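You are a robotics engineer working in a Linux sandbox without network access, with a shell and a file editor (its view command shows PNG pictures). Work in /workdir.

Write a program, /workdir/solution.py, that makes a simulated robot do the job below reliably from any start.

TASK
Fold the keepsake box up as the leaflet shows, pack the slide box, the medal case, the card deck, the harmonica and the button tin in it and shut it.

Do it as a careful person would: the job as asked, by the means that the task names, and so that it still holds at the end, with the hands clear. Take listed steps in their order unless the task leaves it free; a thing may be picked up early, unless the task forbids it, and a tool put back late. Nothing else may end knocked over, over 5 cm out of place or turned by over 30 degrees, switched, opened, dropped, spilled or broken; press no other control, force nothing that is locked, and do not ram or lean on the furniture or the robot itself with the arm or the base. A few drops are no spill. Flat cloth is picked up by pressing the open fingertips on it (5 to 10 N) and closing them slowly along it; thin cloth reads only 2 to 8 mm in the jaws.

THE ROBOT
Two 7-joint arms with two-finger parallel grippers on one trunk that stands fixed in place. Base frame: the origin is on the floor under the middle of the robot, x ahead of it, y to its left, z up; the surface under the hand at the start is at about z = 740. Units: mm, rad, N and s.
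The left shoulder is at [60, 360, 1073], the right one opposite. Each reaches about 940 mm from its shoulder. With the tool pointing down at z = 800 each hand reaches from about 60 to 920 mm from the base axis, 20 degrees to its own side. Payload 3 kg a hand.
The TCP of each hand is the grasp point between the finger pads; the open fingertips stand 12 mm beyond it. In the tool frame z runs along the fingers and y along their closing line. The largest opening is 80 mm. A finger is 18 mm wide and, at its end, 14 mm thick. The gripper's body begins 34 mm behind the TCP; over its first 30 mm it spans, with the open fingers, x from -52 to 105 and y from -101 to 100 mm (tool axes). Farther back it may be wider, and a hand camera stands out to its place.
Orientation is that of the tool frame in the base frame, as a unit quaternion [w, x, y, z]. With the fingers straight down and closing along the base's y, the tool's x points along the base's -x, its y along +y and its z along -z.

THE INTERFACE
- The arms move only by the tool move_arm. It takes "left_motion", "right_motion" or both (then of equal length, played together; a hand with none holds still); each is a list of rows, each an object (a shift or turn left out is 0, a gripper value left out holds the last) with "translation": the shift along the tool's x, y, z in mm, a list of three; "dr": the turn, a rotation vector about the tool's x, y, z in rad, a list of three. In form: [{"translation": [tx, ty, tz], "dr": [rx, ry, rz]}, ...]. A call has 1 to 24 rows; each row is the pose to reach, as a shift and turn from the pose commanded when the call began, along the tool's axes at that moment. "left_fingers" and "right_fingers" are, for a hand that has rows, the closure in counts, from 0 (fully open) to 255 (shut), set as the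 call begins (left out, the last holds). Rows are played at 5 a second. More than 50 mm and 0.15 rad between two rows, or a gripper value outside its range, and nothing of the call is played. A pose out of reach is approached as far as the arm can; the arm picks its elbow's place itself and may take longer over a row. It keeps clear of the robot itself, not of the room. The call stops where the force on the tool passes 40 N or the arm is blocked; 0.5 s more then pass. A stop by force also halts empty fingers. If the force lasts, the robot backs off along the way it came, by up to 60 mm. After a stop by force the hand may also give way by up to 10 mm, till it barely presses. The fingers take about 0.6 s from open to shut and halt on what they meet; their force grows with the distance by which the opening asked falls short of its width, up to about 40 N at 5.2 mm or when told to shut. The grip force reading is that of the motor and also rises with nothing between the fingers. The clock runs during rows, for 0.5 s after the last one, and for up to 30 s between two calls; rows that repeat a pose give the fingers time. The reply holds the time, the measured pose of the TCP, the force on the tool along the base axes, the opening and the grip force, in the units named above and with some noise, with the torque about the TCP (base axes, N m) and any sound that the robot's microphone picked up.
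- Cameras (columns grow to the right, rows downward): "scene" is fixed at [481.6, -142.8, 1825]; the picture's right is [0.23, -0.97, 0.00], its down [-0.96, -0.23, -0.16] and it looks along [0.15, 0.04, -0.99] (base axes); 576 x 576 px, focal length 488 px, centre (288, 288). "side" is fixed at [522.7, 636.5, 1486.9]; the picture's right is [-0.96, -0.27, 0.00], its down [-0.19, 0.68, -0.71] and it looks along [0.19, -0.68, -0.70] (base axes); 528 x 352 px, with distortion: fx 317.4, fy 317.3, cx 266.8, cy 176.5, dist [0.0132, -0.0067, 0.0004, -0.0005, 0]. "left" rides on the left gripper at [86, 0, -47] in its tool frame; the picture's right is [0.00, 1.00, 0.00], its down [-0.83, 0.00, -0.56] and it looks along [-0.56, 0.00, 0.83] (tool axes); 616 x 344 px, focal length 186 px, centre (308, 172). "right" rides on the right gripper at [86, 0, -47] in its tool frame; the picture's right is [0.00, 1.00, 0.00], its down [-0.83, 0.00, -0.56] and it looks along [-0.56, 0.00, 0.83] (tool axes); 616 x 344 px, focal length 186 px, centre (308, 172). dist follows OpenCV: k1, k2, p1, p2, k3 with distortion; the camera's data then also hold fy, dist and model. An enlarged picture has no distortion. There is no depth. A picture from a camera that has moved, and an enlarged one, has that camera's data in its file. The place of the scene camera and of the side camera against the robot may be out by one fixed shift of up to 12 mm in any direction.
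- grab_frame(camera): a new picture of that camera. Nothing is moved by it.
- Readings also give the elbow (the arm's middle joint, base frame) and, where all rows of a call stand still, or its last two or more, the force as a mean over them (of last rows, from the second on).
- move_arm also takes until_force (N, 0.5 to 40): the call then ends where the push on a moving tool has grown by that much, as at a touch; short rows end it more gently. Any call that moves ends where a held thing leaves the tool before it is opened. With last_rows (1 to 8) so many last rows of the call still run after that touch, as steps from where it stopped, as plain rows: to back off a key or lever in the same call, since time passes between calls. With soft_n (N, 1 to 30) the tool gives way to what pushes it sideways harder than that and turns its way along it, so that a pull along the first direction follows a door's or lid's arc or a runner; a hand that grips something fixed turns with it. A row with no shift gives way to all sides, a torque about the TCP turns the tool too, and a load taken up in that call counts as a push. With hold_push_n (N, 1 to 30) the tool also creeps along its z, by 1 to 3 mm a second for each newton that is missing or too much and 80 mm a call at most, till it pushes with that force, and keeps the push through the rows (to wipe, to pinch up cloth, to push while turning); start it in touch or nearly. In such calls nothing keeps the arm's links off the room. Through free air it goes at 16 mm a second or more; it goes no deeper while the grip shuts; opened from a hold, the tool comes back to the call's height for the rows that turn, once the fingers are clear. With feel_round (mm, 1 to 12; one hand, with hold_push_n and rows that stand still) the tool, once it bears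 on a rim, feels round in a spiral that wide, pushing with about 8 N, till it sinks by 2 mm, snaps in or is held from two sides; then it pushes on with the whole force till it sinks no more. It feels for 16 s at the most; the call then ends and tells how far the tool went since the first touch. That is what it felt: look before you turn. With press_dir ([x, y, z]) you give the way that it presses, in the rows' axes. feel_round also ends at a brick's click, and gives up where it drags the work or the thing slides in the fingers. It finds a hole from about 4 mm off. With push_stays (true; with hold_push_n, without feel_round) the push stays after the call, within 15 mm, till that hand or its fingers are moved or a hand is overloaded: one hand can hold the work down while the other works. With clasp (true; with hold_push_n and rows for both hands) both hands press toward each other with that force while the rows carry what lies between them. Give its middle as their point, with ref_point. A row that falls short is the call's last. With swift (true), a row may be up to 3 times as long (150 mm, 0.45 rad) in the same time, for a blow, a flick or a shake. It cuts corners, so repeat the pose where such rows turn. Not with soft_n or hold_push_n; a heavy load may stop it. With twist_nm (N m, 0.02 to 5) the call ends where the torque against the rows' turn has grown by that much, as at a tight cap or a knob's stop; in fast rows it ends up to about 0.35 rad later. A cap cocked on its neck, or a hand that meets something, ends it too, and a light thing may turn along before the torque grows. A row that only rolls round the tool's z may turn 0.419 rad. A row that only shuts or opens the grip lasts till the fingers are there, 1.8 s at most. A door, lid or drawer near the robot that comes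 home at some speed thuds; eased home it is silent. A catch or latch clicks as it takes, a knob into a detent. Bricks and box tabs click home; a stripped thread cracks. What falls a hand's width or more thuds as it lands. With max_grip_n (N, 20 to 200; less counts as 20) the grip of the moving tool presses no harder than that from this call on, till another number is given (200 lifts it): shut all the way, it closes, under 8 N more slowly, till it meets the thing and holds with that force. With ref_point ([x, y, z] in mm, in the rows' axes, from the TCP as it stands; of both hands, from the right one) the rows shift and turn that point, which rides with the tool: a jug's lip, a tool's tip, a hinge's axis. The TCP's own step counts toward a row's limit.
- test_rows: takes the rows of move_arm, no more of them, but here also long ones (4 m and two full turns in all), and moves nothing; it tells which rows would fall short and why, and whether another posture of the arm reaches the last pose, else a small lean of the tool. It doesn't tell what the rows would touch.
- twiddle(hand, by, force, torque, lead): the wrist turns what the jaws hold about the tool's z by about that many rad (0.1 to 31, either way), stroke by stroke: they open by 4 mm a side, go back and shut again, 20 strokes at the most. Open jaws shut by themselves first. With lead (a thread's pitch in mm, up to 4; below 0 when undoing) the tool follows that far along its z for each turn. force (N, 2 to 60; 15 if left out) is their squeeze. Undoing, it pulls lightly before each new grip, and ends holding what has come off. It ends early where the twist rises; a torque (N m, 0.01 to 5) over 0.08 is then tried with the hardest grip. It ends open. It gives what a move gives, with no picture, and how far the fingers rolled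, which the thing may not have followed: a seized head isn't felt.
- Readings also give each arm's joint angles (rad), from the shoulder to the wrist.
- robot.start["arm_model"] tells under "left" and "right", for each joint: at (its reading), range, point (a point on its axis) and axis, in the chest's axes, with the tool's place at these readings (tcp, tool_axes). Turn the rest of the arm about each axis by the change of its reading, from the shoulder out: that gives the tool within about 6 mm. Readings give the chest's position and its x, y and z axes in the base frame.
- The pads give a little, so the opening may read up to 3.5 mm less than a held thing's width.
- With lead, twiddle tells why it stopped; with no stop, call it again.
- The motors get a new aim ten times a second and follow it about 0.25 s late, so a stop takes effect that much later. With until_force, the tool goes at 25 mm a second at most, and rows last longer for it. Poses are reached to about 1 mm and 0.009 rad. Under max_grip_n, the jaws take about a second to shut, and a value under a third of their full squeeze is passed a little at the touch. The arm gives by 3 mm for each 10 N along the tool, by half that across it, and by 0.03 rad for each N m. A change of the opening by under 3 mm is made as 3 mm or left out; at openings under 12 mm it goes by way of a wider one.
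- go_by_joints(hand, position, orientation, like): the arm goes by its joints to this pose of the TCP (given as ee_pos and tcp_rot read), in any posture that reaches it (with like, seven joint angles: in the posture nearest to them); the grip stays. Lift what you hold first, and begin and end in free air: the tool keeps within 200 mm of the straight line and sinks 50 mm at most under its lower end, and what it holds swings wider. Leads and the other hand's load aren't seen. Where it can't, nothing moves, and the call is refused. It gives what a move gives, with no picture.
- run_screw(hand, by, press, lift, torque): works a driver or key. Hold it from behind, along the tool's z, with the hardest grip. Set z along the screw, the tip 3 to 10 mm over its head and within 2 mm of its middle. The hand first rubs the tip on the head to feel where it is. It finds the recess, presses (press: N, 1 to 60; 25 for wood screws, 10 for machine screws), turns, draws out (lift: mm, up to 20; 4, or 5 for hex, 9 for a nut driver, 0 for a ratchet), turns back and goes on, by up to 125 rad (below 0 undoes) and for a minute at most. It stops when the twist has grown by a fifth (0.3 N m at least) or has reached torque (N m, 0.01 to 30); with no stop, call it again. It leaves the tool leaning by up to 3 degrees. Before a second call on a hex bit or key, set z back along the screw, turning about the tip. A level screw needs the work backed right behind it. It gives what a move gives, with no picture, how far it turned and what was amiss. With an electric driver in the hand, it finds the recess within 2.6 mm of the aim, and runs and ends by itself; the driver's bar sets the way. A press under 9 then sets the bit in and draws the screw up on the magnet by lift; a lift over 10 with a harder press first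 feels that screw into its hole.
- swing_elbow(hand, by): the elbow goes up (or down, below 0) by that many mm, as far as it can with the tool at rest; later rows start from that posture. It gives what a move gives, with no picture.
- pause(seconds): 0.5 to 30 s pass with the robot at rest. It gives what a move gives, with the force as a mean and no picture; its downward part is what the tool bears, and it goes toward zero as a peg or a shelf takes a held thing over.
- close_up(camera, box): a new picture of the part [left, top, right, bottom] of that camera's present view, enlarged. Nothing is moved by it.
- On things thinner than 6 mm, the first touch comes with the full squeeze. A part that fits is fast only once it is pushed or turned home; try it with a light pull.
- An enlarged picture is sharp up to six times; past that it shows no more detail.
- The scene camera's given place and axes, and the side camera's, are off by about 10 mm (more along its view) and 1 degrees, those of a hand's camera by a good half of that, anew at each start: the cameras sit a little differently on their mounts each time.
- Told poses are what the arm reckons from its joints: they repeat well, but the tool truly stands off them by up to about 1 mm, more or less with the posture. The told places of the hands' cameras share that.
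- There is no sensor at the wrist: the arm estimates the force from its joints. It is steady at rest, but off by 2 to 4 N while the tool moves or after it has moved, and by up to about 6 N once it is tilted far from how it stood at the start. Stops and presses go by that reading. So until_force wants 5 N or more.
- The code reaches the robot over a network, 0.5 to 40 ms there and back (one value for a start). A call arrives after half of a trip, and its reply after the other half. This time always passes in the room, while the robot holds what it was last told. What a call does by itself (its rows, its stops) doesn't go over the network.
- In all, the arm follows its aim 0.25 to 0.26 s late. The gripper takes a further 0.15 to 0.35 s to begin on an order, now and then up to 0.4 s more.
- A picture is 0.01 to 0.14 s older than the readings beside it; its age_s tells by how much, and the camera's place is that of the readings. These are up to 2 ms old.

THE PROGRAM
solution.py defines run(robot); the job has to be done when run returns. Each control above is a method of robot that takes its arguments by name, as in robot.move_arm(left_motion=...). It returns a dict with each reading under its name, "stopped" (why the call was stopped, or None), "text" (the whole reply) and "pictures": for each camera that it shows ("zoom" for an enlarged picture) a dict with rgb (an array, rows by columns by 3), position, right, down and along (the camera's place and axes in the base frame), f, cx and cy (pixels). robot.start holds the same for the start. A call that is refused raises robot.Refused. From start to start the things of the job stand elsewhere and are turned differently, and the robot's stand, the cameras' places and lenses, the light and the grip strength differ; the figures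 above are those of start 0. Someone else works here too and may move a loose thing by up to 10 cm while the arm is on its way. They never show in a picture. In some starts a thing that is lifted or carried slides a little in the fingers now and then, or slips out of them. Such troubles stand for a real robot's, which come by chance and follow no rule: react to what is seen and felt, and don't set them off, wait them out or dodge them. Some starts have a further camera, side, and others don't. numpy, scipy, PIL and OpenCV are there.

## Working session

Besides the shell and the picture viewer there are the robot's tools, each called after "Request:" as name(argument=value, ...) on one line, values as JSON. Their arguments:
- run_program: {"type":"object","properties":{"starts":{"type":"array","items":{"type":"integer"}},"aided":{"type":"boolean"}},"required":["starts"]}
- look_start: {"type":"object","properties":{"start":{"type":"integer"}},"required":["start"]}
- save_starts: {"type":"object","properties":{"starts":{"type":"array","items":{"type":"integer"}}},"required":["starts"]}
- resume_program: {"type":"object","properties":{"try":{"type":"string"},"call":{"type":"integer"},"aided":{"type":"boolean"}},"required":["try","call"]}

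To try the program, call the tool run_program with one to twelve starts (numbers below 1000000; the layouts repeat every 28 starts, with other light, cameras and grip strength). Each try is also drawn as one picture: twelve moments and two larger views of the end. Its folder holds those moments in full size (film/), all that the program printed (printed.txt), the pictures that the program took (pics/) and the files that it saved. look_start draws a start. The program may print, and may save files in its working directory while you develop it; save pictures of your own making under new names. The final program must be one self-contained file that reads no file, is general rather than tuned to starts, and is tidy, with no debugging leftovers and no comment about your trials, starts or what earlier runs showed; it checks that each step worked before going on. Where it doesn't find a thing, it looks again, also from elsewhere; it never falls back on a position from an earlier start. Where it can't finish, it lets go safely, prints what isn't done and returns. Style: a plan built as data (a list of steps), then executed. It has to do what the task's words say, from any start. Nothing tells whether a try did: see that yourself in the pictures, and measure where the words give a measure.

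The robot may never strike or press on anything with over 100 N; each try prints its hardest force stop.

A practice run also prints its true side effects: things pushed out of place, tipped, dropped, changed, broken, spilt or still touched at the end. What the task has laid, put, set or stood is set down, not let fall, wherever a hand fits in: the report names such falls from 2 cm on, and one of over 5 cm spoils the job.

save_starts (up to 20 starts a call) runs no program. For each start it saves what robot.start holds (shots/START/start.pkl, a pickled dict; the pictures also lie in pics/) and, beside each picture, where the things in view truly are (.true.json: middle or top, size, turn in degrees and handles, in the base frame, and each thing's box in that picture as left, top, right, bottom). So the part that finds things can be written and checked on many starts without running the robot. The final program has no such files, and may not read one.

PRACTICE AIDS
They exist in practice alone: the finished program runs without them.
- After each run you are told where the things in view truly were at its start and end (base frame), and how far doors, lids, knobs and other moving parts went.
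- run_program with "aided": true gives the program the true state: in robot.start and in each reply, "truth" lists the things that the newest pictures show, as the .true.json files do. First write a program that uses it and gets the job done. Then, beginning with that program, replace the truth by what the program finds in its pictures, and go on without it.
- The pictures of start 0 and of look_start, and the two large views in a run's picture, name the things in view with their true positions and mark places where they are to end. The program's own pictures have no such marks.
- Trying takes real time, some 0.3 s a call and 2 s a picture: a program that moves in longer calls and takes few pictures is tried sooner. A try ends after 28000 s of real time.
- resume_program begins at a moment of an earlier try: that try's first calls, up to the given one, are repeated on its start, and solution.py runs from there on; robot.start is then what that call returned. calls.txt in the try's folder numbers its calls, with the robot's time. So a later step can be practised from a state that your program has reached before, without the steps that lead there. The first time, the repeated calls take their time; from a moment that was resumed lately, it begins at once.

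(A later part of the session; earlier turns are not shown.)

```bash
cd /workdir; cat src/g_fold.py
```

```text
# The roll of the inner wall: y and z of the inner fingertip's edge, the hand's lean and its gap.
ROLL = ((-150, 70, 36, 45), (-122, 58, 36, 45), (-99, 57, 36, 45), (-85, 61, 36, 45), (-72.5, 64, 36, 45),
        (-68, 53, 27, 46), (-68.5, 43.5, 19, 42.5), (-72, 34.5, 11, 37.5), (-76, 26, 3, 33))

# The tucking in of the flap: the angles of the lid and the flap that the fingers are set for.
TUCK = ((73, 15), (73, 35), (73, 55), (73, 75), (73, 92), (74, 112), (78, 110), (81, 106), (83, 101))


def along_front(angle):
    """The direction, as (y, z), of a front panel that has been raised by angle."""
    return unit(180 - angle)


class Job(Bench):
    """The steps of the leaflet, and the packing."""

    def raise_panel(self, name, aim, least):
        """Fold a panel up till it stays at about aim, and at least at least."""
        hand = self.hand_for(self.blank.point(*PANELS[name].hinge))

        def poses():
            crease = Crease(self.blank, name, hand)
            return [crease.above(-170, 82), crease.above(-5, 72)]

        goal, swept = aim / SET, None
        for _ in range(14):
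            self.arms.take_turn(hand)
            self.look(hand, poses, {name: (-4, 124)}, gap=80)
            crease = Crease(self.blank, name, hand)
            if crease.angle > least:
                return
            if swept == goal:
                goal = min(goal + (aim - crease.angle) / SET, 178)
            if name != 'near side' and self.off_place() > (25 if reach(hand, crease.origin) < REACH - 15 else 12):
                self.settle()
                swept = None
                continue
            pinch = Pinch(self.arms, hand, crease, self.gain[hand])
            try:
                swept = pinch.sweep(goal) if crease.length * unit(crease.angle)[1] > 23 else pinch.climb()
            except Stopped:
                swept = None
            pinch.leave()
        raise GiveUp(f'the {name} does not stay up')

    def crease_sides(self):
        """Press both side walls far over, so that they stay upright."""
        self.settle(leeway=20)
        self.hold_down('left', 240)
        for name in ('far side', 'near side'):
            def poses():
                crease = Crease(self.blank, name, 'right')
                return [crease.above(-150, 90), crease.above(0, 85)]

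            ears = [name.replace('side', end + ' ear') for end in ('front', 'back')]
            self.look('right', poses, {name: (40, 124)}, gap=0)
            for goal in (160, 164, 168):
                if self.blank[name] < 90:
                    self.press_over('right', Crease(self.blank, name, 'right'), goal)
                    self.blank[ears[0]] = self.blank[ears[1]] = -42
                    self.look('right', poses, {name: (40, 124), ears[1]: (-56, 4)})
            if self.blank[name] < 84:
                raise GiveUp(f'the {name} leans out')
        self.release()

    def press_over(self, hand, crease, goal, most=31):
        """Push a standing wall inward with shut fingers, then press on its edge till it is at goal."""
        arms = self.arms

        def pose(angle, radius, off=0.0):
            out, height = radius * unit(angle) + (HALF_CARD + off) * unit(angle - 90)
            return crease.pose(crease.point(out, HALF_CARD + height), 0, 0)

        start = pose(crease.angle, 43, 11)
        arms.move(hand, [raised(start, 45), start])
        zero = arms.force(hand)
        arms.move(hand, [pose(90, 43), pose(105, 43), pose(120, 46), pose(130, 52), pose(135, 56)], step=8)
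        for _ in range(14):
            height = arms.pose(hand)[0][2] - TIP - TABLE - 2.8
            angle = 180 - np.degrees(np.arcsin(np.clip(height / crease.length, 0, 1)))
            if angle > goal:
                break
            shift = arms.trim(hand, zero + most * UP, 3.5)
            lead = (crease.point(crease.length * unit(angle + 3)[0] + FINGER - 5, 0) - arms.pose(hand)[0]) @ crease.out
            arms.move(hand, [(arms.aim[hand][0] + shift + (np.clip(lead, -3, 3) - shift @ crease.out) * crease.out,
                              crease.level)] * 3)
        arms.pause(4)
        arms.move(hand, [pose(150, 47), pose(135, 43), pose(120, 43), pose(105, 43), pose(90, 43, 3)], step=6)
        arms.rise(hand, 45)

    def fold_ears(self, end, aim):
        """Swing the two ears of one end in, while the other hand keeps the blank down."""
        hand, sign = ('left', 1) if end == 'back' else ('right', -1)
        self.settle(leeway=20)
        self.hold_down(OTHER[hand], -185 if end == 'back' else 220)
        for side, across in (('far', 1), ('near', -1)):
            name = f'{side} {end} ear'

            def pose(angle, off=0.0):
                rotation = self.blank.axes @ rx(-20 * sign) @ DOWN
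                along, normal = unit(angle - 90), unit(angle)
                spot = (42 if angle > 0 else 30) * along - (HALF_CARD + off) * normal
                spot[0] -= HALF_FINGER * np.clip(5 * normal[0], -1, 1)
                if angle < 0:
                    spot[0] = 59.8 * along[0] - HALF_CARD - HALF_FINGER - off
                point = self.blank.point(across * (101.6 - spot[0]), sign * (103.2 - spot[1]), 20)
                return tip_pose(point, rotation, y=-sign * FINGER)

            def poses():
                return [self.hover(across * 90, sign * 110, 110)]

            for attempt in range(4):
                self.look(hand, poses, {name: (-56, 100)}, gap=0)
                if self.blank[name] > 45:
                    break
                if attempt == 3:
                    raise GiveUp(f'the {name} does not stay in')
                first = min(self.blank[name] - 6, -10)
                self.arms.move(hand, [raised(pose(first, 6), 60), pose(first, 6)])
                goal = aim / SET
                path = (first / 2, 1, 10, 20, 30, 45, 60, 75, 90, 105, 120, 135, goal)
                self.arms.move(hand, [pose(angle) for angle in path], step=7)
                self.arms.pause(4)
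                self.arms.move(hand, [pose(angle) for angle in (130, 110, 90, 75)], step=8)
                self.arms.rise(hand, 60)
                self.blank[name], self.blank[f'{side} side'] = aim, 89
            self.blank[name] = aim
        self.arms.park(hand)
        self.release()

    def look_at_front(self, spans):
        self.arms.straighten('right')
        self.look('right', lambda: [self.hover(0, -240, 100), self.hover(0, -140, 130)], spans, gap=56)

    def raise_front(self):
        """Lift the front wall, with the standing inner wall as its handle."""
        arms, blank = self.arms, self.blank
        self.settle(leeway=20)
        self.hold_down('left', 220)
        for _ in range(4):
            self.look_at_front({'front wall': (-2, 94), 'wall top': (10, 110)})
            low = blank['front wall']
            if low > 33:
                return

            def pose(angle, out=0.0):
                handle = 75 + angle / 3
                y, z = [-106.5, HALF_CARD] + 51.1 * along_front(angle) + (36.5 + out) * along_front(handle)
                return blank.point(0, y, z), blank.axes @ rx(90 - handle) @ DOWN

            arms.move('right', [raised(pose(low, 45), 30), pose(low, 45), pose(low)])
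            arms.grip('right', 0, rows=6, max_grip_n=20)
            if 1 < arms.gap('right') < 6:
                arms.move('right', [pose(angle) for angle in np.linspace(low, 88, 8)], step=4)
                arms.pause(4)
                arms.move('right', [pose(75), pose(62)], step=5)
                blank['front wall'], blank['wall top'] = 46, 43
            arms.grip('right', 44, max_grip_n=200)
            arms.rise('right', 60)
        raise GiveUp('the front wall does not stay up')

    def jaws(self, y, z, lean, gap):
        """The pose with the right hand astride the front wall, its inner fingertip's edge at (y, z)."""
        return tip_pose(self.blank.point(0, y, z), self.blank.axes @ rx(lean) @ DOWN, y=gap / 2)

    def roll_inner_wall(self):
        """Stand the front wall up with the outer finger, and roll the inner wall down with the inner one."""
        if not self.holder:
            self.hold_down('left', 220)
        self.arms.travel('right', self.jaws(-172, 80, 36, 45), gap=45, height=135)
        for y, z, lean, gap in ROLL:
            self.arms.move('right', [self.jaws(y, z, lean, gap)], gap, step=6, swing=3.5)
        self.release()

    def astride(self, lean):
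        """The pose with the double wall deep between the fingers."""
        return self.blank.point(0, -103.2, 26), self.blank.axes @ rx(lean) @ DOWN

    def press_wall(self, gap, strokes=0, force=28):
        """Press on the double wall with the palm. Each stroke draws its top inward, while the fingers give way."""
        arms = self.arms
        arms.grip('right', gap, max_grip_n=200)
        arms.move('right', [self.astride(0)], swing=4)
        wanted = arms.force('right') + force * UP
        arms.bear('right', wanted, limit=3)
        for stroke in range(1, strokes + 1):
            arms.shift('right', self.blank.axes @ [0, 3, 0], gap + 4 * min(stroke, 3), step=1)
            arms.bear('right', wanted, limit=2, steps=2)
        arms.pause(3)
        arms.shift('right', UP * (self.astride(0)[0] - arms.aim['right'][0])[2], gap, step=4)

    def seat_tabs(self):
        """Pinch the double wall and rock the hand, which works the tabs into their slots, till they click."""
        arms = self.arms
        arms.move('right', [self.jaws(-78, 14, -12, 35)], gap=35, step=8, swing=3.5)
        for _ in range(4):
            arms.move('right', [self.astride(-12)] * 5, gap=0, step=3, max_grip_n=24)
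            for _ in range(4):
                if not arms.clicks:
                    arms.move('right', [self.astride(lean) for lean in (3, 3, -12, -12)], swing=2)
            if not arms.clicks and arms.gap('right') > 14:
                self.press_wall(arms.gap('right') + 6, strokes=6)
            elif not arms.clicks:
                self.press_wall(15, strokes=2)
                self.press_wall(10)
                self.press_wall(13)
            if arms.clicks:
                self.press_wall(32, force=33)
                break
        else:
            arms.grip('right', 80)
        arms.rise('right', 70)

    def lock_front(self):
        """Roll the inner wall over the ears, and press its tabs into their slots."""
        arms, blank = self.arms, self.blank
        for attempt in range(5):
            if attempt or not self.holder:
                self.look_at_front({'front wall': (30, 94), 'inner wall': (0, 110)})
            if blank['front wall'] < 82:
                arms.clicks = 0
                self.roll_inner_wall()
            else:
                arms.travel('right', self.jaws(-70, 30, 0, 50), gap=50)
            blank['front wall'], blank['wall top'], blank['inner wall'] = 89, 70, 50
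            self.seat_tabs()
            if arms.clicks:
                blank['wall top'] = blank['inner wall'] = 90
                self.look_at_front({'front wall': (30, 94)})
                if blank['front wall'] > 82:
                    return
        raise GiveUp('the tabs of the front wall do not catch')

    # ---- packing

    def is_packed(self, name):
        corners = self.blank.local(THINGS[name].body(self.places[name]))
        return bool((abs(corners[:, :2]) < 104).all())

    def pack(self, name):
        """Lay a keepsake in its place in the box."""
        arms, blank = self.arms, self.blank
        x, y, yaw = THINGS[name].spot
        for attempt in range(10):
            hand = self.approach(name)
            if not self.take(hand, name):
                continue

            def pose(height=0.0, nudge=0.0):
                return self.hover(*([x, y] + nudge * unit(yaw)), 12 + height, -yaw * SIDE[hand])

            arms.shift(hand, 15 * UP, step=8)
            self.look(hand, lambda: [self.hover(0, 0, 72), pose(60)])
            if not self.holds(hand, name):
                self.held = None
                self.seek(name)
                continue
            if attempt < 5 and not self.is_centred(hand, name):
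                arms.move(hand, [self.hover(0, 0, 72)])
                if not self.is_centred(hand, name):
                    self.put_down(hand, name, self.places[name], clearance=62)
                    continue
            for nudge in (0, 7, -7, 14, -14):
                arms.move(hand, [pose(arms.aim[hand][0][2] - pose()[0][2], nudge)])
                if self.lower(hand, pose(0, nudge)):
                    break
            else:
                raise Stopped(f'the {name} does not go down in the box')
            self.places[name] = np.append(blank.point(x, y)[:2], blank.yaw + yaw)
            if not self.sight(name, [self.view(hand)], lambda spot: self.floor_at(spot) > 0, 3.0):
                self.seek(name)
            if self.is_packed(name):
                self.packed.add(name)
                return
        raise GiveUp(f'the {name} is not in the box')

    # ---- the lid

    def lid_point(self, back, lid, length):
        """The point (y, z) that lies at length along the lid."""
        return [106.5, HALF_CARD] + 51.1 * unit(back) + length * unit(back + lid)

    def look_at_lid(self, hand):
        self.arms.take_turn(hand)
        self.look(hand, lambda: [self.hover(-200, 160 + 100 * SIDE[hand], 260)],
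                  {'back wall': (0, 90), 'lid': (0, 70)}, gap=50)

    def on_flap(self, back, lid, lean, pull=0.0, out=0.0):
        """The pose of a hand that holds the flap, at these angles of the back wall, the lid and the hand."""
        y, z = self.lid_point(back, lid, 203.5 + pull) + (30 + out) * unit(90 + lean)
        return self.blank.point(-30, y, z), self.blank.axes @ rx(lean) @ ry(-15) @ DOWN

    def take_flap(self, hand):
        """Grip the flap, and return the angles at which it is held."""
        back, lid = self.blank['back wall'], self.blank['lid']
        angles = back, lid, min(55, back + lid + self.blank['flap'] - 75)
        self.arms.move(hand, [self.on_flap(*angles, out=70), self.on_flap(*angles)])
        self.arms.grip(hand, 0, rows=6, max_grip_n=20)
        self.check_flap(hand)
        return angles

    def check_flap(self, hand):
        if not 1 < self.arms.gap(hand) < 7:
            raise Stopped('the flap is not in the fingers')

    def swing_lid(self, hand, first, last, pull=0.0):
        """Swing the held flap from the first angles to the last, on an arc that is wider than the lid's by pull."""
        self.blank['back wall'] = 28        # where it springs back to, should the hand have to let go
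        for stretch in np.split(np.linspace(0, 1, 31)[1:], 10):
            way = [first + np.subtract(last, first) * [part, min(1, 3.5 * part), part] for part in stretch]
            self.arms.move(hand, [self.on_flap(*angles, pull) for angles in way], step=14)
            self.arms.tuck_elbow(hand)
            self.check_flap(hand)

    def swing_back_wall(self, hold, force, top, end):
        """Swing the flap to the angles top and then to end, while the right hand presses on the box at hold()."""
        arms = self.arms
        arms.take_turn('right')
        self.look('right', lambda: [self.hover(0, -80, 130)], gap=0)
        arms.travel('right', raised(hold(), 70))
        self.press_on('right', hold(), force)
        self.look('left', lambda: [self.hover(-70, 330, self.blank.height + 75)], gap=50)
        self.swing_lid('left', self.take_flap('left'), top, pull=4)
        arms.pause(4)
        self.swing_lid('left', top, end, pull=2)
        arms.pause(3)
        arms.grip('left', 50, max_grip_n=200)
        arms.move('left', [self.on_flap(*end, out=70)])
        self.blank['back wall'] = end[0]
        self.release()

    def crease_back_wall(self):
        """Bend the back wall with the base held down and the lid taut, so that the lid's own crease stays stiff."""
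        for _ in range(3):
            self.look_at_lid('left')
            if self.blank['back wall'] > 10:
                return
            self.swing_back_wall(lambda: self.hover(0, -5, 3, -45), 25, (62, 0, 3), (25, 0, -10))
        raise GiveUp('the back wall does not take a crease')

    def fold_back_wall(self):
        """Fold the back wall upright and, since it does not stay so by itself, lay it open again for the packing."""
        def hold():
            return tip_pose(self.blank.point(35, -104.5, 54), self.blank.axes @ rx(42) @ DOWN, y=-FINGER)

        self.look_at_lid('left')
        for _ in range(3):
            self.swing_back_wall(hold, 13, (95, 0, 28), (0.5, 0, -15))
            self.look_at_lid('left')
            if self.blank['back wall'] + self.blank['lid'] < 14:
                return
        raise GiveUp('the lid does not stay open')

    def draw_box_along(self, *place):
        """Draw the box by its front wall to where both hands reach the lid."""
        self.choose_work_place(*place)
        self.drag('right', lambda: self.hover(0, -103.2, 38), 9.5, 15)

    def backing(self, x, y, z, lean):
        """The left hand's pose for leaning its shut fingers on the box from behind."""
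        return tip_pose(self.blank.point(x, y, z), self.blank.axes @ rx(-lean) @ rz(-90) @ DOWN, x=-HALF_FINGER)

    def raise_lid(self):
        """Stand the back wall and the lid up, and back them with the left hand."""
        arms, blank = self.arms, self.blank
        self.look_at_lid('right')
        upright = 88, 8, 50
        self.swing_lid('right', self.take_flap('right'), upright)
        self.holder = 'left'
        blank['back wall'], blank['lid'], blank['flap'] = 86, 6, 47
        arms.move('left', [self.backing(-65, 220, 130, 55)], gap=0)
        arms.move('left', [self.backing(-65, 120, 112, 55), self.backing(-65, 104, 112, 55)], step=12)
        arms.pause(2)
        arms.grip('right', 60, max_grip_n=200)
        arms.move('right', [self.on_flap(*upright, out=55)], gap=80)
        self.look('right', lambda: [self.hover(-40, -90, 260)], {'lid': (-4, 36)})

    def straddle(self, lid, flap, back=45.0, gap=None, lean=None):
        """The right hand's pose and gap with one fingertip on the lid and the other on the flap."""
        on_lid = self.lid_point(88, lid, 203 - back) + HALF_CARD * unit(lid - 2)
        on_flap = self.lid_point(88, lid, 203) + 22 * unit(88 + lid + flap) + HALF_CARD * unit(lid + flap - 2)
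        gap = gap or float(np.linalg.norm(on_lid - on_flap))
        lean = heading(on_lid - on_flap) if lean is None else lean
        return tip_pose(self.blank.point(35, *on_lid), self.blank.axes @ rx(lean) @ DOWN, y=gap / 2), gap

    def lid_slope(self):
        """Look by how many degrees the lid stands open."""
        self.blank['back wall'], self.blank['flap'] = 88, 87
        self.look('right', lambda: [self.hover(-120, -95, 170)], {'lid': (56, 100), 'back wall': (36, 90)}, gap=80)
        if self.blank['back wall'] < 70:
            raise GiveUp('the back wall has not come up')
        return 180 - self.blank['back wall'] - self.blank['lid']

    def tuck_flap(self):
        """Bring the lid down and tuck its flap in behind the front wall, with the left hand as a stop for the box."""
        arms, blank = self.arms, self.blank
        if not self.holder:
            self.raise_lid()
        position, rotation = arms.aim['left']
        behind = blank.local(position + rotation @ [-HALF_FINGER, 0, TIP])[1] + 18
        start = tip_pose(blank.point(35, behind, 237), blank.axes @ rx(-8) @ DOWN, y=40)
        arms.travel('right', raised(start, 60), height=325)
        if arms.touch('right', start, 9):
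            raise Stopped('the fingers do not pass the top of the lid')
        arms.move('right', [self.straddle(lid, 105, 18 + lid / 5, 80, -8)[0] for lid in (8, 16, 24, 32)], step=12)
        arms.move('left', [self.backing(-65, 122, 112, 55), self.backing(30, 122, 40, 35),
                           self.backing(30, 109.3, 40, 35)], step=12)
        for _ in range(3):
            arms.move('right', [self.straddle(lid, 105, 25, 80, -10)[0] for lid in (40, 48, 56, 62, 68, 73)], step=12)
            for lid, flap in TUCK:
                pose, gap = self.straddle(lid, flap)
                arms.move('right', [pose] * 2, gap, step=10, swing=3.5)
            pose, gap = self.straddle(*TUCK[-1], gap=gap + 8)
            arms.move('right', [pose] * 3, gap)
            arms.rise('right', 110)
            blank['lid'] = 86
            if self.lid_slope() < 14:
                return
            arms.lift('right', 230)
        raise GiveUp('the flap does not go in')

    def press_lid(self):
        """Press the lid flush with the walls."""
        arms = self.arms
        for _ in range(3):
            arms.travel('right', self.hover(0, -60, 85), gap=0, height=135)
            arms.touch('right', self.hover(0, -60, 53), 14)
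            arms.pause(4)
            arms.rise('right', 60)
            if self.holder:
                self.holder = None
                arms.shift('left', self.blank.axes @ [0, 60, 0])
                arms.park('left')
            self.blank['lid'] = 92
            if self.lid_slope() < 3.5:
                return
        raise GiveUp('the lid does not stay shut')

    def let_go(self):
        """Put down what is held, open the fingers and take both hands clear, the one that holds the blank last."""
        arms = self.arms
        for hand in sorted(HANDS, key=lambda hand: hand == self.holder):
            try:
                if self.held and self.held[0] == hand and self.holds(hand, self.held[1]):
                    name = self.held[1]
                    self.put_down(hand, name, self.places[name], clearance=62)
                if arms.gap(hand) > 1:
                    arms.grip(hand, 80, max_grip_n=200)
                if hand != self.holder:
                    arms.lift(hand, self.blank.height + 50)
                arms.park(hand)
            except (Stopped, GiveUp):
                continue
        self.held = self.holder = None

    def stand_clear(self):
        for hand in HANDS:
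            self.arms.park(hand)


PLAN = [
    ('find the blank', Job.find_blank),
    ('tune the left camera', Job.tune_camera, 'left'),
    ('tune the right camera', Job.tune_camera, 'right'),
    ('find the keepsakes', Job.survey),
    ('make room', Job.make_room, 120, 600, 630, -30),
    ('raise the near side wall', Job.raise_panel, 'near side', 73, 62),
    ('draw the blank into reach', Job.settle),
    ('raise the far side wall', Job.raise_panel, 'far side', 73, 62),
    ('crease the side walls upright', Job.crease_sides),
    ('fold the back ears in', Job.fold_ears, 'back', 88),
    ('fold the front ears in', Job.fold_ears, 'front', 85),
    ('shift the blank till the wings lie on the table', Job.shift_blank, 150, 600, 700, -30),
    ('crease the inner wall', Job.raise_panel, 'wall top', 66, 52),
    ('raise the front wall', Job.raise_front),
    ('roll the inner wall into its slots', Job.lock_front),
    ('raise the far wing', Job.raise_panel, 'far wing', 97, 91),
    ('raise the near wing', Job.raise_panel, 'near wing', 97, 91),
    ('raise the flap', Job.raise_panel, 'flap', 58, 48),
    ('draw the box into reach', Job.shift_blank, 150, 600, 655, -30),
    ('crease the back wall', Job.crease_back_wall),
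    ('fold the back wall up and open it again', Job.fold_back_wall),
    *[(f'pack the {name}', Job.pack, name) for name in THINGS],
    ('draw the box along', Job.draw_box_along, 112, 620, 660, -205),
    ('raise the back wall and the lid', Job.raise_lid),
    ('bring the lid down and tuck its flap in', Job.tuck_flap),
    ('press the lid shut', Job.press_lid),
    ('take the hands clear', Job.stand_clear),
]


def carry_out(job, action, arguments, tries=3):
    """Do one step; where a move of it is stopped, let go and begin it anew."""
    for _ in range(tries):
        try:
            return action(job, *arguments)
        except Stopped as stop:
            why = stop
            job.let_go()
    raise GiveUp(why)


def run(robot):
    job = Job(robot)
    for number, (_, action, *arguments) in enumerate(PLAN):
        try:
            carry_out(job, action, arguments)
        except (GiveUp, robot.Refused) as why:
            job.let_go()
            print(f'Gave up: {why}. Not done: ' + '; '.join(step[0] for step in PLAN[number:]))
            return
    print('The box is folded, packed and shut.')
```

```bash
cd /workdir; cat src/f_job.py
```

```text
# ----------------------------------------------------------------------------------- the job

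GOOD_FIT = 0.6      # this share of the blank's silhouette has to fit the picture
GRID = np.stack(np.meshgrid(np.arange(380.0, 1000, 5), np.arange(-760.0, 760, 5), indexing='ij'), axis=-1)


def near(place, radius):
    """A test of whether a spot lies within radius of place, in plan."""
    return lambda spot: np.linalg.norm(spot - place[:2]) < radius


class Bench:
    """Seeing what lies on the table, and moving it about."""

    def __init__(self, robot):
        self.arms = Arms(robot)
        self.cameras = {hand: Camera() for hand in HANDS}
        self.gain = {}                  # of each gripper, in N for each mm that it falls short
        self.blank = Blank()
        self.work = Blank()             # where the blank is to lie while it is folded
        self.bare = np.zeros(GRID.shape[:2], bool)
        self.edge = None                # the x of the table's front edge
        self.places = {}                # of the keepsakes: x, y and yaw
        self.packed = set()
        self.held = None                # the hand and the keepsake in it
        self.holder = None              # the hand that presses the blank down

    def view(self, hand, of_load=False):
        picture = self.arms.picture(hand)
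        load = ()
        if self.held and self.held[0] == hand and not of_load:
            load = (THINGS[self.held[1]].body((0, 0, 0), -TABLE - 9 - TIP, 8) - [0, 0, 4]) * [1, 1, -1]
        return View(picture, self.cameras[hand], self.arms.flip, self.arms.pose(hand), self.arms.gap(hand), load)

    def overviews(self, x=500.0, y=250.0, height=320.0):
        for hand in HANDS:
            self.arms.travel(hand, (np.array([x, y * SIDE[hand], TABLE + height]), DOWN), gap=0)
        return [self.view(hand) for hand in HANDS]

    # ---- the blank

    def find_blank(self):
        for spot in ((500, 250, 320), (580, 300, 290), (450, 220, 340)):
            state, share = search_blank(self.overviews(*spot), self.blank.state)
            if share > 0.2:
                break
        else:
            raise GiveUp('the blank is not to be seen')
        if abs(state[2]) > 90 and not self.places:
            self.arms.mirror()
            self.cameras = {hand: self.cameras[OTHER[hand]] for hand in HANDS}
            state[1:3] = -state[1], wrap(180 - state[2])
        self.blank.state = state

    def tune_camera(self, hand):
        """Work out how the hand's camera sits, from high and low looks at the flat blank, and how hard it grips."""
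        camera = self.cameras[hand]
        for _ in range(3):
            self.arms.take_turn(hand)
            views, squeezes = [], []
            for yaw, x, y, height in ((0, -20, -110, 230), (75, 0, -90, 150), (90, -90, -30, 85), (0, -50, 110, 110),
                                      (-75, 0, 100, 150), (-90, -90, -30, 85)):
                spot = self.blank.point(x, 70 + (100 + y) * SIDE[hand], height)
                self.arms.travel(hand, (self.within_reach(hand, spot), rz(yaw * SIDE[hand]) @ DOWN), gap=0, height=85)
                views.append(self.view(hand))
                squeezes.append(self.arms.read(hand, 'finger_force'))
            self.gain[hand] = float(np.clip(np.median(squeezes) / 8.2, 2, 5))
            state, _ = coarse_pose(views, self.blank.state, 16, 3)
            for view in views:
                view.balance(state)
            for _ in range(3):
                state, share = fine_fit(views, state, pose_doubt(), camera)
            if share > 0.8:
                self.blank.state = state
                return
            camera.mount = np.zeros(6)
            self.find_blank()
        raise GiveUp(f'the pictures of the {hand} camera do not agree')

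    def measure(self, views, spans=None):
        """Fit the blank to the views; spans gives the hinges that have moved, each with its possible range."""
        spans = spans or {}
        doubt = pose_doubt(2.5, 0.8) + np.where(self.blank.state != 0, 2.0, 0.0)
        doubt[[INDEX[hinge] for hinge in spans]] = 12.0
        fits = []
        for step in (0, 8, 40):
            state = self.blank.state
            if step:
                state, _ = coarse_pose(views, state, step, 2 if step < 10 else 4)
            trials = [state]
            for hinge, span in spans.items():
                trials = [bent for trial in trials
                          for bent in coarse_angles(views, trial, hinge, *span)[:3 if len(trials) == 1 else 1]]
            fits += [(*fine_fit(views, trial, doubt), 0.05 * rank) for rank, trial in enumerate(trials)]
            state, share, _ = max(fits, key=lambda fit: fit[1] - fit[2])
            if share > 0.88:
                break
        if share > GOOD_FIT:
            self.blank.state = state
        return share > GOOD_FIT

    def look(self, hand, poses, spans=None, gap=None):
        """Measure the blank from the poses that poses() gives for it, and end at the last of them."""
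        for attempt in range(5):
            before = self.blank.state.copy()
            views = []
            for point, rotation in poses():
                self.arms.travel(hand, (self.within_reach(hand, point), rotation), gap, height=80)
                views.append(self.view(hand))
            if self.measure(views, spans):
                change = abs(self.blank.state - before)
                if max(change[:2]) < 15 and change[2] < 4:
                    return
            else:
                self.look_again(hand, spans, attempt)
        raise GiveUp('the blank is lost from sight')

    def look_again(self, hand, spans, attempt):
        """Look for the blank from higher up."""
        spot = self.blank.point(-80, 160 if hand == 'left' else 0, max(220, self.blank.height + 40) + 30 * attempt)
        self.arms.travel(hand, (self.within_reach(hand, spot), DOWN))
        views = [self.view(hand)]
        if not self.measure(views, spans):
            state, share = search_blank(views, self.blank.state)
            if share > 0.3:
                self.blank.state = state

    def hover(self, x, y, height, yaw=0.0):
        """The pose with the fingertips at this point of the blank's frame, pointing down."""
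        return tip_pose(self.blank.point(x, y, height), self.blank.axes @ rz(yaw) @ DOWN)

    def choose_work_place(self, margin, nearest, farthest, y):
        """Have the middle of the base margin in from the table's edge, as far as the hands' reach allows."""
        self.work.state[:2] = np.clip(self.edge + margin, nearest, farthest), y

    def make_room(self, *place):
        self.choose_work_place(*place)
        self.clear_way()

    def shift_blank(self, *place):
        self.choose_work_place(*place)
        self.settle(leeway=16)

    def off_place(self):
        """How far the blank is from its work place."""
        return max(np.linalg.norm(self.blank.point(0, y) - self.work.point(0, y)) for y in (-100, 250))

    def drag(self, hand, handle, thickness, leeway):
        """Draw the blank to its work place by a wall; handle() gives the hand's pose astride that wall."""
        arms, blank = self.arms, self.blank
        for _ in range(5):
            if self.off_place() < leeway:
                return
            self.clear_way()
            arms.take_turn(hand)
            self.look(hand, lambda: [raised(handle(), 80)], gap=36)
            if self.off_place() < leeway or any(self.in_the_way(*item) for item in self.places.items()):
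                continue
            p, r = handle()
            arms.move(hand, [(p - 40 * r[:, 2], r)])
            if not arms.touch(hand, (p, r), 9):
                arms.grip(hand, 0, rows=6, max_grip_n=20)
                if abs(arms.gap(hand) - thickness) < 3:
                    blank.state[:3] = self.work.state[:3]
                    arms.move(hand, [handle()], step=12, swing=2)
                arms.grip(hand, 36, max_grip_n=200)
            arms.shift(hand, -40 * arms.aim[hand][1][:, 2])
            self.look(hand, lambda: [raised(handle(), 80)])
        raise GiveUp('the blank cannot be drawn to where the hands reach it')

    def settle(self, leeway=12.0):
        """Bring the blank back to its work place by the near side wall."""
        hand = self.hand_for(self.blank.point(-100, 0))

        def handle():
            crease = Crease(self.blank, 'near side', hand)
            out, height = 38 * unit(crease.angle)
            return crease.point(out, HALF_CARD + height), crease.tilted(crease.angle - 90)

        self.drag(hand, handle, 3.5, leeway)

    def hold_down(self, hand, y):
        """Keep the blank down with the shut fingers of one hand, which leans away from the other."""
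        def pose(height):
            rotation = self.blank.axes @ rx(-15 * SIDE[hand]) @ rz(-90 * SIDE[hand]) @ DOWN
            return tip_pose(self.blank.point(0, y, height), rotation, x=HALF_FINGER)

        self.arms.take_turn(hand)
        self.look(hand, lambda: [pose(115)], gap=0)
        self.press_on(hand, pose(3), 25)

    def press_on(self, hand, pose, force):
        self.arms.move(hand, [raised(pose, 12), raised(pose, 3)])
        self.holder = hand
        self.arms.bear(hand, self.arms.force(hand) + force * UP)

    def release(self):
        if self.holder:
            hand, self.holder = self.holder, None
            self.arms.rise(hand, 110)

    # ---- the keepsakes

    def survey(self):
        """Find the table's edge, its bare parts and the keepsakes."""
        for spot in ((540, 300, 300), (650, 400, 260), (560, 220, 220)):
            views = self.overviews(*spot)
            for view in views:
                pixels, seen = view.project(np.insert(GRID, 2, TABLE, axis=-1))
                self.bare |= seen & (view.sample(view.table, pixels) > 0.9)
            self.edge = float(GRID[np.argmax(self.bare.sum(axis=1) > 30), 0, 0])
            for name in THINGS:
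                if name not in self.places:
                    self.sight(name, views, self.on_table)
            if len(self.places) == len(THINGS):
                return
        raise GiveUp('not found: ' + ', '.join(name for name in THINGS if name not in self.places))

    def on_table(self, point):
        return self.edge < point[0] < 1050 and abs(point[1]) < 720

    def floor_at(self, point):
        """How high over the table a keepsake lies there."""
        x, y, _ = self.blank.local(np.array([*point[:2], TABLE]))
        under = [THINGS[name].height for name in self.packed
                 if np.linalg.norm(THINGS[name].footprint(self.places[name]) - point[:2], axis=1).min() < 10]
        return 3.0 + max(under, default=0) if abs(x) < 100 and -105 < y < 360 else 0.0

    def sight(self, name, views, allowed, floor=0.0):
        """Note where the views show the keepsake; False if they do not."""
        best = 0.0
        for view in views:
            pose, fit = find_thing(view, name, self.blank.state, self.edge, allowed, floor)
            if fit > 0.4 and fit - np.linalg.norm(pose[:2] - view.origin[:2]) / 2000 > best:
                best = fit - np.linalg.norm(pose[:2] - view.origin[:2]) / 2000
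                self.places[name] = pose
        if best and THINGS[name].is_round:
            spot = self.places[name][:2]
            room = {yaw: min(self.finger_room(name, [*spot, yaw]), 10) - abs(yaw) / 100 for yaw in range(-90, 91, 30)}
            self.places[name] = np.append(spot, max(room, key=room.get))
        return best > 0

    def seek(self, name):
        """Look for a keepsake that is not where it was."""
        last = self.places[name]
        hand = self.hand_for(last)
        spots = [(last[0] - 60, np.clip(last[1], -420, 420), 200), (540, 300 * SIDE[hand], 300),
                 (*self.blank.point(-70, 0)[:2], 220), (640, 400 * SIDE[hand], 260), (540, -150 * SIDE[hand], 300)]
        self.arms.take_turn(hand)
        for x, y, height in spots:
            self.arms.travel(hand, (self.within_reach(hand, (max(x, 450), y, TABLE + height), 740), DOWN), gap=0)
            if self.sight(name, [self.view(hand)], self.on_table):
                return
        raise GiveUp(f'the {name} is lost from sight')

    @staticmethod
    def hand_for(point):
        return 'left' if point[1] > 40 else 'right'

    @staticmethod
    def within_reach(hand, point, most=REACH - 10):
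        way = np.array(point[:2]) - SHOULDER[hand][:2]
        return np.append(SHOULDER[hand][:2] + way * min(1.0, most / np.linalg.norm(way)), point[2])

    def room_round(self, points, name):
        """The least distance, in plan, from the points to any standing card or any other keepsake on the same level."""
        card = faces(self.blank.state)[1]
        others = [THINGS[other].footprint(place) for other, place in self.places.items()
                  if other != name and (other not in self.packed or self.floor_at(self.places[name]) < 10)]
        things = np.concatenate([card[card[:, 2] > TABLE + 12, :2], *others])
        return np.linalg.norm(points[:, None] - things, axis=2).min()

    def finger_room(self, name, place):
        """How much the open fingers have to spare beside the keepsake."""
        across = (THINGS[name].width / 2 + 14) * unit(place[2] + 90)
        return self.room_round(place[:2] + np.outer([-1, 1], across), name) - 11

    def in_the_way(self, name, place):
        """Whether the blank, on its way to the work place, or the hands there would meet the keepsake."""
        if name in self.packed:
            return False
        points = THINGS[name].footprint(place)
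        now, goal = self.blank.state[:3], self.work.state[:3]
        gaps = [distance_to_blank(points, now + (goal - now) * part) for part in np.linspace(0, 1, 9)]
        by_handle = np.linalg.norm(points - self.blank.point(-160, 0)[:2], axis=1).min() < 35
        return gaps[-1] < 30 or min(gaps) < min(12, gaps[0] - 3) or by_handle

    def spare_place(self, hand, name):
        """A place on the table for the keepsake that is near, out of the way and not by an end of the table."""
        table = np.zeros(self.bare.shape, np.uint8)
        outlines, _ = cv2.findContours(np.uint8(self.bare), cv2.RETR_EXTERNAL, cv2.CHAIN_APPROX_NONE)
        cv2.drawContours(table, outlines, -1, 1, -1)
        low, high = GRID[0, np.flatnonzero(table.sum(axis=0) > 20)[[0, -1]], 1]
        thing = THINGS[name]
        table = cv2.erode(table, np.ones((int(thing.length + 30) // 5 | 1, int(thing.width + 30) // 5 | 1)))
        options = []
        for spot in GRID[::3, ::3][table[::3, ::3] > 0]:
            if not 380 < reach(hand, spot) < 745 or spot[1] * SIDE[hand] > 600:
                continue
            place = np.append(spot, 0.0)
            points = THINGS[name].footprint(place)
            gap = min(distance_to_blank(points, self.work.state), distance_to_blank(points, self.blank.state) + 15)
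            room = self.room_round(points, name) if gap > 36 else 0
            if room > 25:
                by_end = 115 - min(spot[1] - low, high - spot[1])
                cramped = np.maximum(0, [by_end, 60 - gap, 45 - room]) @ [20, 5, 5]
                options.append((np.linalg.norm(spot - self.places[name][:2]) + cramped, place))
        for _, place in sorted(options, key=lambda option: option[0]):
            if not self.in_the_way(name, place):
                return place
        raise GiveUp(f'there is no room to put the {name} aside')

    def clear_way(self):
        """Put aside the keepsakes that lie where the blank is to be folded."""
        for name in THINGS:
            for _ in range(4):
                if not self.in_the_way(name, self.places[name]):
                    break
                hand = self.approach(name)
                place = self.spare_place(hand, name)
                if self.take(hand, name):
                    self.put_down(hand, name, place, clearance=28)

    @staticmethod
    def grasp_pose(hand, place, floor):
        yaw = wrap(place[2], 180)
        if abs(yaw) > 80:
            yaw = wrap(yaw + 90 * SIDE[hand], 180) - 90 * SIDE[hand]
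        return tip_pose([place[0], place[1], TABLE + floor + 9], rz(yaw) @ DOWN)

    def approach(self, name):
        """Bring a hand over the keepsake, ready to take it, and return that hand."""
        arms = self.arms
        for attempt in range(10):
            place = self.places[name]
            hand, floor = self.hand_for(place), self.floor_at(place)
            arms.take_turn(hand)
            far = reach(hand, place) > REACH
            if far:
                spot = self.within_reach(hand, (*place[:2], TABLE + 120), 750)
                pose = spot, rz(heading(place - SHOULDER[hand])) @ DOWN
            else:
                pose = raised(self.grasp_pose(hand, place, floor), 90)
            arms.travel(hand, pose, gap=min(80, THINGS[name].width + 18))
            if not self.sight(name, [self.view(hand)], near(place, 130), floor):
                self.seek(name)
                continue
            change, place = self.places[name] - place, self.places[name]
            if far and reach(hand, place) > REACH:
                self.slide(hand, name, self.nearer_spot(hand, name))
            elif not far and np.linalg.norm(change[:2]) < 15 and abs(wrap(change[2], 180)) < 10:
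                if self.finger_room(name, place) > 0 or attempt > 5:
                    return hand
                self.slide(hand, name, self.freer_spot(name))
        raise GiveUp(f'the {name} cannot be reached')

    def nearer_spot(self, hand, name):
        """Where a keepsake can be slid to, so that the hand reaches it."""
        place = self.places[name]

        def option(swerve):
            ways = place[:2] - np.outer(np.arange(5, 260, 5), unit(heading(place - SHOULDER[hand]) + swerve))
            path = ways[:np.argmax([reach(hand, way) < REACH - 25 for way in ways]) + 1]
            room = min(self.room_round(path, name), distance_to_blank(path, self.blank.state) + 30)
            return min(room, THINGS[name].radius + 30) - abs(swerve) / 10, path[-1]

        return max(map(option, range(-45, 46, 15)), key=lambda option: option[0])[1]

    def freer_spot(self, name):
        """Where a keepsake can be slid to, so that the fingers fit beside it."""
        def merit(shift):
            place = self.places[name] + [*shift, 0]
            room = min(self.finger_room(name, place), self.room_round(THINGS[name].footprint(place), name), 12)
            return room - np.linalg.norm(shift) / 20 - 50 * (place[0] < self.edge + 40)

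        shifts = [length * unit(angle) for length in (14, 28) for angle in range(0, 360, 30)]
        return self.places[name][:2] + max(shifts, key=merit)

    def slide(self, hand, name, end):
        """Slide a keepsake to end with a fingertip on its top."""
        arms, place = self.arms, self.places[name]
        lean = np.clip((reach(hand, place) - 770) / 3.3, 8, 35)
        rotation = rz(heading(place - SHOULDER[hand])) @ ry(-lean) @ DOWN
        pose = tip_pose([*place[:2], TABLE + self.floor_at(place) + THINGS[name].height], rotation, x=HALF_FINGER)
        arms.move(hand, [(pose[0] + 80 * UP + 30 * arms.inward(hand), rotation), raised(pose, 40), raised(pose, 15),
                         raised(pose, 3)], gap=0)
        arms.bear(hand, arms.force(hand) + 12 * UP, steps=5)
        arms.shift(hand, np.append(end - place[:2], 0), step=8)
        arms.rise(hand, 60)
        self.places[name] = np.append(end, place[2])

    def holds(self, hand, name):
        return any(abs(self.arms.gap(hand) - stance.width + 1) < 5 for stance in THINGS[name].stances)

    def is_centred(self, hand, name):
        """Whether the hand's camera shows that the keepsake is held by its middle."""
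        view = self.view(hand, of_load=True)
        position = self.arms.pose(hand)[0]
        floor = position[2] - TABLE - TIP - 9
        pose, fit = find_thing(view, name, self.blank.state, self.edge, near(position, 90), floor)
        return fit > 0.4 and near(position, 12)(pose[:2])

    def take(self, hand, name):
        """Grip the keepsake that the hand hovers over; False if that failed."""
        arms, place = self.arms, self.places[name]
        pose = self.grasp_pose(hand, place, self.floor_at(place))
        if abs(wrap(heading(pose[1][:, 0]) - heading(arms.aim[hand][1][:, 0]))) > 90:
            pose = pose[0], rz(180) @ pose[1]
        arms.move(hand, [raised(pose, 50), raised(pose, 22)])
        if arms.touch(hand, pose, 9):
            arms.shift(hand, 3 * UP)
        arms.grip(hand, 0, rows=6, max_grip_n=20)
        if self.holds(hand, name):
            self.held = hand, name
            return True
        arms.grip(hand, min(80, arms.gap(hand) + 15), max_grip_n=200)
        arms.rise(hand, 70)
        return False

    def lower(self, hand, pose):
        """Set the held keepsake down at pose and let go; False if it came to rest on something else."""
        arms = self.arms
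        arms.touch(hand, raised(pose, -1), 7)
        if arms.pose(hand)[0][2] > pose[0][2] + 12:
            arms.shift(hand, 8 * UP)
            return False
        arms.grip(hand, arms.gap(hand) + 7.5, max_grip_n=200)
        self.held = None
        arms.move(hand, [raised(pose, 25), raised(pose, 100)], step=25)
        return True

    def put_down(self, hand, name, place, clearance):
        """Carry the held keepsake to a place on the table."""
        floor = self.floor_at(place)
        pose = self.grasp_pose(hand, place, floor)
        self.arms.travel(hand, raised(pose, clearance), height=clearance + 9 + TIP)
        if not self.holds(hand, name):
            self.held = None
            self.seek(name)
        elif self.lower(hand, pose):
            self.places[name] = place
            if not self.sight(name, [self.view(hand)], near(place, 100), floor):
                self.seek(name)
        else:
            raise Stopped(f'the {name} does not come down on the table')
```

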